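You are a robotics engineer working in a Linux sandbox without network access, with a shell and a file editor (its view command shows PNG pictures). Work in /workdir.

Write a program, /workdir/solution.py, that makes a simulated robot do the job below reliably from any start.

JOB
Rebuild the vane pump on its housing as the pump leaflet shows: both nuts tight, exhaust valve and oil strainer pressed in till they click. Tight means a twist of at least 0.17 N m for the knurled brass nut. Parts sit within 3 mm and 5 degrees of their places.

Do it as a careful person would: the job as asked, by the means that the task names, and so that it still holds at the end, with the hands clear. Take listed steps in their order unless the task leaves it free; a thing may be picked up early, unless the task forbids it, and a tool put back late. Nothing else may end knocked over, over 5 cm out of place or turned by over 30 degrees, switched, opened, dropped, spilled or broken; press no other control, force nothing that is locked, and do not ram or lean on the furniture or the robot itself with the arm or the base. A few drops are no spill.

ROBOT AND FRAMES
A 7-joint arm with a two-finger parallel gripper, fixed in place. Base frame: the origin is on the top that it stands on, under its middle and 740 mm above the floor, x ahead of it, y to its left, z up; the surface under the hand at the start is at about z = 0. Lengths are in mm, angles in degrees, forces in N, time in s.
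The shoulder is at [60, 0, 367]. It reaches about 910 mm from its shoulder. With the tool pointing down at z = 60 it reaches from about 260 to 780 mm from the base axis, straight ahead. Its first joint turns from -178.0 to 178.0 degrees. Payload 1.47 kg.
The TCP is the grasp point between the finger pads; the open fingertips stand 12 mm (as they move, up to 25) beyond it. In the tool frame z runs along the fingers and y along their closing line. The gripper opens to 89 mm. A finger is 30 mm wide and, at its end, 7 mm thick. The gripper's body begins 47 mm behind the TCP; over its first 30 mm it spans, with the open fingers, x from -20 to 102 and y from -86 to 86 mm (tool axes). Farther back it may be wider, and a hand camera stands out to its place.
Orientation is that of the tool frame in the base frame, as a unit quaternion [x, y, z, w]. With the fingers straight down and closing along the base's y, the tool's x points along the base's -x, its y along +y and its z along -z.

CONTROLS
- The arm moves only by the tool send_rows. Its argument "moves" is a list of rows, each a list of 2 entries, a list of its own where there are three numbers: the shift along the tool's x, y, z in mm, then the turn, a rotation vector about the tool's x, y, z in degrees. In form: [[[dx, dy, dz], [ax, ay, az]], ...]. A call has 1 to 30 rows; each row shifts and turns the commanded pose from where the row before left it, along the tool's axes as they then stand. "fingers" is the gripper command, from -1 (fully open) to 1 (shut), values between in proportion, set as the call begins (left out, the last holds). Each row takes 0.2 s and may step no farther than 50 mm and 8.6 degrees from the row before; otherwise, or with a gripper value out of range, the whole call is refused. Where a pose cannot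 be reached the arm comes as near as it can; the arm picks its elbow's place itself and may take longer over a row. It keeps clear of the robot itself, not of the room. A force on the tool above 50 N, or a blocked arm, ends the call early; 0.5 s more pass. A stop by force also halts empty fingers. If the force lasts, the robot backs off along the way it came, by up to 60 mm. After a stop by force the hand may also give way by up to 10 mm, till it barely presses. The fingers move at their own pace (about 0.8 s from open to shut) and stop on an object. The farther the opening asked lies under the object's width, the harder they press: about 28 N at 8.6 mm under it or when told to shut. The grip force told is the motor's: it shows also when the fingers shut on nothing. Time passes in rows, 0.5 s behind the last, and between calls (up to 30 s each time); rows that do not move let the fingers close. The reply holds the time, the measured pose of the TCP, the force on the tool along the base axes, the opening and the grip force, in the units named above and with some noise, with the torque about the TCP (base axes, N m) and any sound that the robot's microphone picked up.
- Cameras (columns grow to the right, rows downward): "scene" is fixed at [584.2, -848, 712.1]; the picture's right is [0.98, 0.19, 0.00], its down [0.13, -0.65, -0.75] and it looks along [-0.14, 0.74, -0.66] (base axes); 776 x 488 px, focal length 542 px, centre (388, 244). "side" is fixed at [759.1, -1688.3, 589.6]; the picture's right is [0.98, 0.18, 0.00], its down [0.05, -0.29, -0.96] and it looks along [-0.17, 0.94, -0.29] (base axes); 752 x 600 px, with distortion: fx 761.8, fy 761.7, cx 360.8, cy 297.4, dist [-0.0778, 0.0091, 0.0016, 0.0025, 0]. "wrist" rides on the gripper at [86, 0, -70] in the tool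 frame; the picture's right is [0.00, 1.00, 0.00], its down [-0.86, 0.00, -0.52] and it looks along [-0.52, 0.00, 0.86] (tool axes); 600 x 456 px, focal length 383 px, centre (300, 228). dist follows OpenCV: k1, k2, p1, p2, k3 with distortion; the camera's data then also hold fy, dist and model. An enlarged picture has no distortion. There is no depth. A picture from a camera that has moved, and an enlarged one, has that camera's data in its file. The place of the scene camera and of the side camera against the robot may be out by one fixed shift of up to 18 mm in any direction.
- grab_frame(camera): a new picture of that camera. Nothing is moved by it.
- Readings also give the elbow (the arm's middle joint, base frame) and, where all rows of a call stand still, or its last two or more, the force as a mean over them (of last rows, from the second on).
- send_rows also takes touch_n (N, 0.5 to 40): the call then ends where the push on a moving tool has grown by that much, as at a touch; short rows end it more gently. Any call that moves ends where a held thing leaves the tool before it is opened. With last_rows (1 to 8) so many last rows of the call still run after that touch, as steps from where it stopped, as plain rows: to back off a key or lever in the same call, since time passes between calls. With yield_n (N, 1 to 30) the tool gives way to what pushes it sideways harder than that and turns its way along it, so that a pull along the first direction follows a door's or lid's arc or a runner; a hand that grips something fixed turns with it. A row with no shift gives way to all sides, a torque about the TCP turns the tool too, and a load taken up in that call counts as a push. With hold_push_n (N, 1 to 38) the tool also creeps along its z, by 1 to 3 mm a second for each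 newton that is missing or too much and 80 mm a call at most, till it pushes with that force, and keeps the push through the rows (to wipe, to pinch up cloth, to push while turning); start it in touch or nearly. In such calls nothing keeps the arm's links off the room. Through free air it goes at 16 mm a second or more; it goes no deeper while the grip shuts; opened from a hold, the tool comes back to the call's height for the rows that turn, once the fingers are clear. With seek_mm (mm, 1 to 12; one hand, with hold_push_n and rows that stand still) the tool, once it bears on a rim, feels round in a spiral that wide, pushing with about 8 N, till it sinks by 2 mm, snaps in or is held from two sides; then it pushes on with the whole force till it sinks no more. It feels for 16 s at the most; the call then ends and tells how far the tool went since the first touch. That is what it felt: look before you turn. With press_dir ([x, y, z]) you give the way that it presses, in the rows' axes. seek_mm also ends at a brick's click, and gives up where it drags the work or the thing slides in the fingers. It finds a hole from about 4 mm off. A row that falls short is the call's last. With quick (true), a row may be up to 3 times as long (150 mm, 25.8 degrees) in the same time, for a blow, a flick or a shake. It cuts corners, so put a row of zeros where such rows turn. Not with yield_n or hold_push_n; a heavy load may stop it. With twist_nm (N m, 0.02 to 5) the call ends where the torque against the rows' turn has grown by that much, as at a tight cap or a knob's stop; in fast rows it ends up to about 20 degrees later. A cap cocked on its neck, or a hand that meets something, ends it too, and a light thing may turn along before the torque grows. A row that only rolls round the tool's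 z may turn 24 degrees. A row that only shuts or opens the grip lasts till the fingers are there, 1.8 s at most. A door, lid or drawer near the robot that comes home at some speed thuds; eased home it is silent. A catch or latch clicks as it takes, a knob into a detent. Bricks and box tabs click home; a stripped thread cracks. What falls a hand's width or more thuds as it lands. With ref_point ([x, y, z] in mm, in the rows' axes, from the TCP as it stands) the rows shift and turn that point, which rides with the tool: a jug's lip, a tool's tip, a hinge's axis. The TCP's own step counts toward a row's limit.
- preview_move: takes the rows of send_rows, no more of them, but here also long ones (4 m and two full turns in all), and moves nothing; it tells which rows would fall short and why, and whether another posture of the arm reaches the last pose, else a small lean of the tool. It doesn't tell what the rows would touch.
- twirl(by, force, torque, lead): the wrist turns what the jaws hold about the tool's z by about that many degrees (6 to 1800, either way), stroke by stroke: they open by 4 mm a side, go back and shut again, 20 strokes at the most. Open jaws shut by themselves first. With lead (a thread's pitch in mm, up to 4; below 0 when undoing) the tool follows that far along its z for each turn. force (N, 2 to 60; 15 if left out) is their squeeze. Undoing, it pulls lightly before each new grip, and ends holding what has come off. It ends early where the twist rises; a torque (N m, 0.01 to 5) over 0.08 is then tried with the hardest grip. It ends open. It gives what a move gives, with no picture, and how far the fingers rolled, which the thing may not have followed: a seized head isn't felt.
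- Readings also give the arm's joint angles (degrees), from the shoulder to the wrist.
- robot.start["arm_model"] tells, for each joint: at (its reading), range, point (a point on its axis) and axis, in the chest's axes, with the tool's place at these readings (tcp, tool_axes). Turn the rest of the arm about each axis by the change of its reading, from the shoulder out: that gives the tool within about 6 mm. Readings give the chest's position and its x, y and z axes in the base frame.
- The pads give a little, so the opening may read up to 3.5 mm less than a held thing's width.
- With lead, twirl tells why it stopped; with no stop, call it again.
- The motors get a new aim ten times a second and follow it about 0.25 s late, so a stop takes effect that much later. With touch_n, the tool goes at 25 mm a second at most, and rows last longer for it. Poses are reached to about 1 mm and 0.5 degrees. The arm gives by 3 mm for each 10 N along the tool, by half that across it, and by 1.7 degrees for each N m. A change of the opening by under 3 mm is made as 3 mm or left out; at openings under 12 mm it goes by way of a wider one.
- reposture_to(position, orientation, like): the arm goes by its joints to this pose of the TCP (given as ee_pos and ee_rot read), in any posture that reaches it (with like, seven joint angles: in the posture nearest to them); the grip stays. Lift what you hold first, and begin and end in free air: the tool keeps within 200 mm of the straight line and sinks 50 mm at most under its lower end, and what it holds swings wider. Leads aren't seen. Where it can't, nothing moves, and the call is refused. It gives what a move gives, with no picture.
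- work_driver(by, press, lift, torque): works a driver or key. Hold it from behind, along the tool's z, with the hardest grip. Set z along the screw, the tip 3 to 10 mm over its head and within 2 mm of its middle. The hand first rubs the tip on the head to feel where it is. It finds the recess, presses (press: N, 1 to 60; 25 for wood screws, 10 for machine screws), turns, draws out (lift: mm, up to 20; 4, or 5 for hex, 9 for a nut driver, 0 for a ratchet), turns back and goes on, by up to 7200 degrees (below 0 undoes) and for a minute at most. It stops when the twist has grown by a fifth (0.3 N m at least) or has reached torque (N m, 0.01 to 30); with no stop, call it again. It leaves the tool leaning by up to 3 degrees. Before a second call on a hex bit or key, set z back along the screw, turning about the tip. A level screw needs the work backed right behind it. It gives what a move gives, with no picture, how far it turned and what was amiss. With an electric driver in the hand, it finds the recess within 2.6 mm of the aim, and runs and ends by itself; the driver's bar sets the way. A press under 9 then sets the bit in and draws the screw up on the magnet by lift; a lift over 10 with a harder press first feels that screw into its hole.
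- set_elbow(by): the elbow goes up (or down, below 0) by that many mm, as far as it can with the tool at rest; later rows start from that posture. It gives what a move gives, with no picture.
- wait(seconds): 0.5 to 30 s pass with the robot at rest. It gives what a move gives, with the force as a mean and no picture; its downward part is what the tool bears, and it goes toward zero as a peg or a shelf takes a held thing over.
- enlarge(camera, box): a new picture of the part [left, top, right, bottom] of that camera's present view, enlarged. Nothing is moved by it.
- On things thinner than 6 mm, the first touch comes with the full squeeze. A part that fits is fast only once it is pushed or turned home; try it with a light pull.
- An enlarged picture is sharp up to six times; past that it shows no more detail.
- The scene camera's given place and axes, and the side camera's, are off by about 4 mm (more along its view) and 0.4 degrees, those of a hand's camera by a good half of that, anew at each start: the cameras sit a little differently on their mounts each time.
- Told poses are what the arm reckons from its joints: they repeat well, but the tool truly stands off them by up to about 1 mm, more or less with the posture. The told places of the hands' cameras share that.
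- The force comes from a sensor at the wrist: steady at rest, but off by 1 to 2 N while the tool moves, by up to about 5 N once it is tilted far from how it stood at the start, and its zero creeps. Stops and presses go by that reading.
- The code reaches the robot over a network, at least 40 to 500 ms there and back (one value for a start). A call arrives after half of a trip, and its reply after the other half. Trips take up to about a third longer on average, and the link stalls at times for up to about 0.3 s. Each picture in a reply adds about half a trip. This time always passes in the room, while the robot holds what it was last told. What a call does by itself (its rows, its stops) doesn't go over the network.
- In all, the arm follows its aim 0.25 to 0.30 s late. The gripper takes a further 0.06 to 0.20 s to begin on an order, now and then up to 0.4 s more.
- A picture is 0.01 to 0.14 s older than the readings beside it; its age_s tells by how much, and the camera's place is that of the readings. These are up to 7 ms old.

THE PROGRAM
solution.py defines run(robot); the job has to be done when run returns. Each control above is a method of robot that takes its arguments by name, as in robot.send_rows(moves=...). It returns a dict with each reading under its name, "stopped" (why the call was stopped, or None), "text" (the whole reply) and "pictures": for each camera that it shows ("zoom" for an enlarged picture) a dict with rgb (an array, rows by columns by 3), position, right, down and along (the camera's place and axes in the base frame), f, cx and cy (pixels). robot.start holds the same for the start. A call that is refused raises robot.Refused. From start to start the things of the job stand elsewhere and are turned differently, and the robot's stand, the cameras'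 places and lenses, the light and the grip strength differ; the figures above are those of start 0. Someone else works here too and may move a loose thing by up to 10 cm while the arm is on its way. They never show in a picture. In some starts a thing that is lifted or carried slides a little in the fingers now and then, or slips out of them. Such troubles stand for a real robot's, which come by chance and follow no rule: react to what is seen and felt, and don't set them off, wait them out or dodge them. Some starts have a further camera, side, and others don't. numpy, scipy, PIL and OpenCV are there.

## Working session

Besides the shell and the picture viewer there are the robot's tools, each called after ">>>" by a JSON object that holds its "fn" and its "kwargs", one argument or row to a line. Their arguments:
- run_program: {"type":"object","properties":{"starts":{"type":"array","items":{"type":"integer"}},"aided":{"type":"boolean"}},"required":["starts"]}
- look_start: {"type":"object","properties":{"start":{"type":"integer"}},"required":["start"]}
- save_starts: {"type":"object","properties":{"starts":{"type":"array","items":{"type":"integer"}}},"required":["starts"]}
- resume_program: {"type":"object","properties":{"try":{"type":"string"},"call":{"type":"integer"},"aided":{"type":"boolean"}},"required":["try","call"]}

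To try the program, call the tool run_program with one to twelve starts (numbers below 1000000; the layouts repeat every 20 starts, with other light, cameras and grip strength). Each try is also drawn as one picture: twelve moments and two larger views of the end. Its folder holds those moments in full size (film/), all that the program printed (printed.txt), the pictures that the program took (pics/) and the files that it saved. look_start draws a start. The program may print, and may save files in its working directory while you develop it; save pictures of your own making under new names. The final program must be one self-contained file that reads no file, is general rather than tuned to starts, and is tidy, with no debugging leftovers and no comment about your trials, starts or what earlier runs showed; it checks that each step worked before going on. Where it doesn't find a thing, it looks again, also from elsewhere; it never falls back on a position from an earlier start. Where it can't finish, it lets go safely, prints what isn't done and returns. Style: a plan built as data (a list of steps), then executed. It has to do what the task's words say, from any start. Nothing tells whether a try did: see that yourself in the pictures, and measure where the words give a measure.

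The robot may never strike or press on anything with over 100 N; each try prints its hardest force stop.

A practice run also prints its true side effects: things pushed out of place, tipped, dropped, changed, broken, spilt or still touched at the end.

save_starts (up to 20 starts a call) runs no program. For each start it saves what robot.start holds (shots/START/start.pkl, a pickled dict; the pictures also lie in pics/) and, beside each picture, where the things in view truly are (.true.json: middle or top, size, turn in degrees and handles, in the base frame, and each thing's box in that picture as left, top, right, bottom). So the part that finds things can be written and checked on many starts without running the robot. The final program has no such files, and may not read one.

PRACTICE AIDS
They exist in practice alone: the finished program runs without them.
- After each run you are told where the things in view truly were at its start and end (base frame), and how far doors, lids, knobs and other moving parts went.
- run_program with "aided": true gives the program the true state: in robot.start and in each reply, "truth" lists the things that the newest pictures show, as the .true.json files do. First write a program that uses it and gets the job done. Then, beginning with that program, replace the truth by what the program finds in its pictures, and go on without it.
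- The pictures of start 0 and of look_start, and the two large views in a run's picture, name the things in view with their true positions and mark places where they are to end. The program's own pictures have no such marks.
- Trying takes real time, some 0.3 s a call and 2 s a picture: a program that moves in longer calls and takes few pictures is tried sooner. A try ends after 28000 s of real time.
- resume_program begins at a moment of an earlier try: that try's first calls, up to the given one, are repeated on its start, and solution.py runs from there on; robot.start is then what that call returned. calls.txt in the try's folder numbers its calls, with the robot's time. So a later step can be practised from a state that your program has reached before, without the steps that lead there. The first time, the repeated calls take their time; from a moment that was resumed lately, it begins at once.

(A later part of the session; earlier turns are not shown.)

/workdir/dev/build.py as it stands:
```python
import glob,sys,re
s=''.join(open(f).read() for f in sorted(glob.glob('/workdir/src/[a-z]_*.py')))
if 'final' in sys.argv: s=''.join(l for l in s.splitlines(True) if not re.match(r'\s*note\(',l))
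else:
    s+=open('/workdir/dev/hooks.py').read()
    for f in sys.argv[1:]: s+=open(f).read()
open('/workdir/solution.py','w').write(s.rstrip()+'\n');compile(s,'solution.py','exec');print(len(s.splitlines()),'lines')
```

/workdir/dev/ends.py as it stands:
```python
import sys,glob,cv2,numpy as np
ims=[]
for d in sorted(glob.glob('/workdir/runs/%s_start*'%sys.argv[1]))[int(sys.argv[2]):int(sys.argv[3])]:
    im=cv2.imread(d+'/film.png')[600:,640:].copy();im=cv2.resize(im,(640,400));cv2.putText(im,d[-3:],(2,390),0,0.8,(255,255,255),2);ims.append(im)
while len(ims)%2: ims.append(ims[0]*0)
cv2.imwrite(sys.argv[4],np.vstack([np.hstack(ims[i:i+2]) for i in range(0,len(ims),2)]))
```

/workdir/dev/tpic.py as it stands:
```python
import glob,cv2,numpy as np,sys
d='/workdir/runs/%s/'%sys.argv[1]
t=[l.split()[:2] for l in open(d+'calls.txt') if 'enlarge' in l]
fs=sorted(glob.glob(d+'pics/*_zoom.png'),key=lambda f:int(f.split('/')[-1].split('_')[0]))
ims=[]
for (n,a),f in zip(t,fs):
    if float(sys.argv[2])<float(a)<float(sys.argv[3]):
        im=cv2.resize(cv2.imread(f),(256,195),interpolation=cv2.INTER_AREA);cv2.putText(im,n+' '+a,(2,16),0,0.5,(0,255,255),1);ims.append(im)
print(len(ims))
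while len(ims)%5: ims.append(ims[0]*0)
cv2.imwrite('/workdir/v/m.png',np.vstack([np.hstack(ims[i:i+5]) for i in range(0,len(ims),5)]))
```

>>> {"fn": "resume_program", "kwargs": {
  "try": "039_start145",
  "call": 496
}}

```text
start 145: the program ran to its end; ended at 1439 s after 79 calls; force stops 0; side effects: none; picture: runs/040_start145/film.png
truly, at the start (base frame, mm): orange shaft seal middle [489.0, -218.0, 23.0], turned -48.0 degrees; tall slotted rotor middle [223.0, 220.0, 13.0], turned -134.0 degrees; tall stator ring middle [223.0, -2.0, 13.0], turned -157.0 degrees; tall brown vane middle [522.0, -168.0, 25.0], turned 42.0 degrees; tall brown vane middle [549.0, -198.0, 25.0], turned 42.0 degrees; short slotted rotor middle [299.0, -144.0, 8.0], turned -116.0 degrees; short stator ring middle [385.0, 70.0, 8.0], turned 38.0 degrees; short green vane middle [509.0, 25.0, 8.0], turned -69.0 degrees; short green vane middle [414.0, -9.0, 16.0], turned 114.0 degrees; flat middle plate middle [735.0, -220.0, 15.0], turned -45.0 degrees; black end cover middle [627.0, -127.0, 11.0], turned -49.0 degrees; small steel washer middle [537.0, -270.0, 21.0], turned -48.0 degrees; small steel washer middle [577.0, -314.0, 21.0], turned -48.0 degrees; knurled brass nut middle [440.0, -296.0, 8.0], turned -53.0 degrees; knurled brass nut middle [521.0, -33.0, 8.0], turned -62.0 degrees; red exhaust valve middle [845.0, -71.0, 8.0], turned -179.0 degrees
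truly, at the end (base frame, mm): orange shaft seal middle [432.0, -78.0, 31.0], turned -55.0 degrees; tall slotted rotor middle [431.0, -78.0, 47.0], turned 135.0 degrees; tall stator ring middle [434.0, -75.0, 47.0], turned -45.0 degrees; tall brown vane middle [416.0, -64.0, 47.0], turned -45.0 degrees; tall brown vane middle [445.0, -92.0, 47.0], turned -45.0 degrees; short slotted rotor middle [432.0, -77.0, 74.0], turned -45.0 degrees; short stator ring middle [434.0, -75.0, 74.0], turned -45.0 degrees; short green vane middle [417.0, -63.0, 74.0], turned -46.0 degrees; flat middle plate middle [434.0, -75.0, 63.0], turned -45.0 degrees; black end cover middle [434.0, -75.0, 93.0], turned -45.0 degrees; small steel washer middle [457.0, -123.0, 91.0], turned -35.0 degrees; small steel washer middle [386.0, -53.0, 91.0], turned -52.0 degrees; knurled brass nut middle [457.0, -123.0, 99.0], turned -35.0 degrees; knurled brass nut middle [386.0, -52.0, 99.0], turned -124.0 degrees; red exhaust valve middle [433.0, -46.0, 95.0], turned -82.0 degrees; white oil strainer middle [463.0, -75.0, 99.0], turned 3.0 degrees
```

```bash
cd /workdir && cp /tmp/solution_037.py solution.py; d=$(ls -d runs/04* | tail -1); echo $d; grep "held\|slid\| lower\|remedy\|push\|press\|TROUBLE\|sight\|noway" $d/log.txt | cut -c1-110
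```

```text
runs/040_start145
[513 1336s] held [-0.45 -0.07 -0.18] [ 0.    0.01 -0.26] 0.71
[513 1336s]   slid? [ 0.07 -0.15 -0.76] [-0.01  0.01 -0.61] 0.75
[515 1343s]   lower [ 0.07 -0.08  3.19] [-0.1  0.1  0.6] True
[536 1380s] held [-0.04  0.01  0.07] [-0.  0.  0.] 0.47
[536 1380s]   slid? [-0.23  0.01  0.11] [0.   1.32 0.01] 0.74
[538 1385s]   lower [ 0.2  -0.01  3.28] [ 0.  -0.1  0.4] True
[543 1392s] push 6.39 [-2.4  0.  24.5] 11.5 False
[549 1399s] held [-0.31  0.01  0.02] [-0. -0.  0.] 0.82
[549 1399s]   slid? [-0.25  0.01 -0.04] [-0.   -0.15  0.01] 0.82
[551 1404s]   lower [0.4  0.43 2.79] [-0.2  0.4  1.5] True
[557 1410s]   remedy work_in 4.0 [-1.3 -0.7 10.8]
[559 1414s] push -0.4 [-1.2 -0.2 11.7] 11.5 True
[572 1436s] press 106.84 [-9.5  2.9 28.3] True
[575 1439s] sight 0 [-0.13 -0.07  0.03  0.    0.   -0.  ] 0.81 1.0
```

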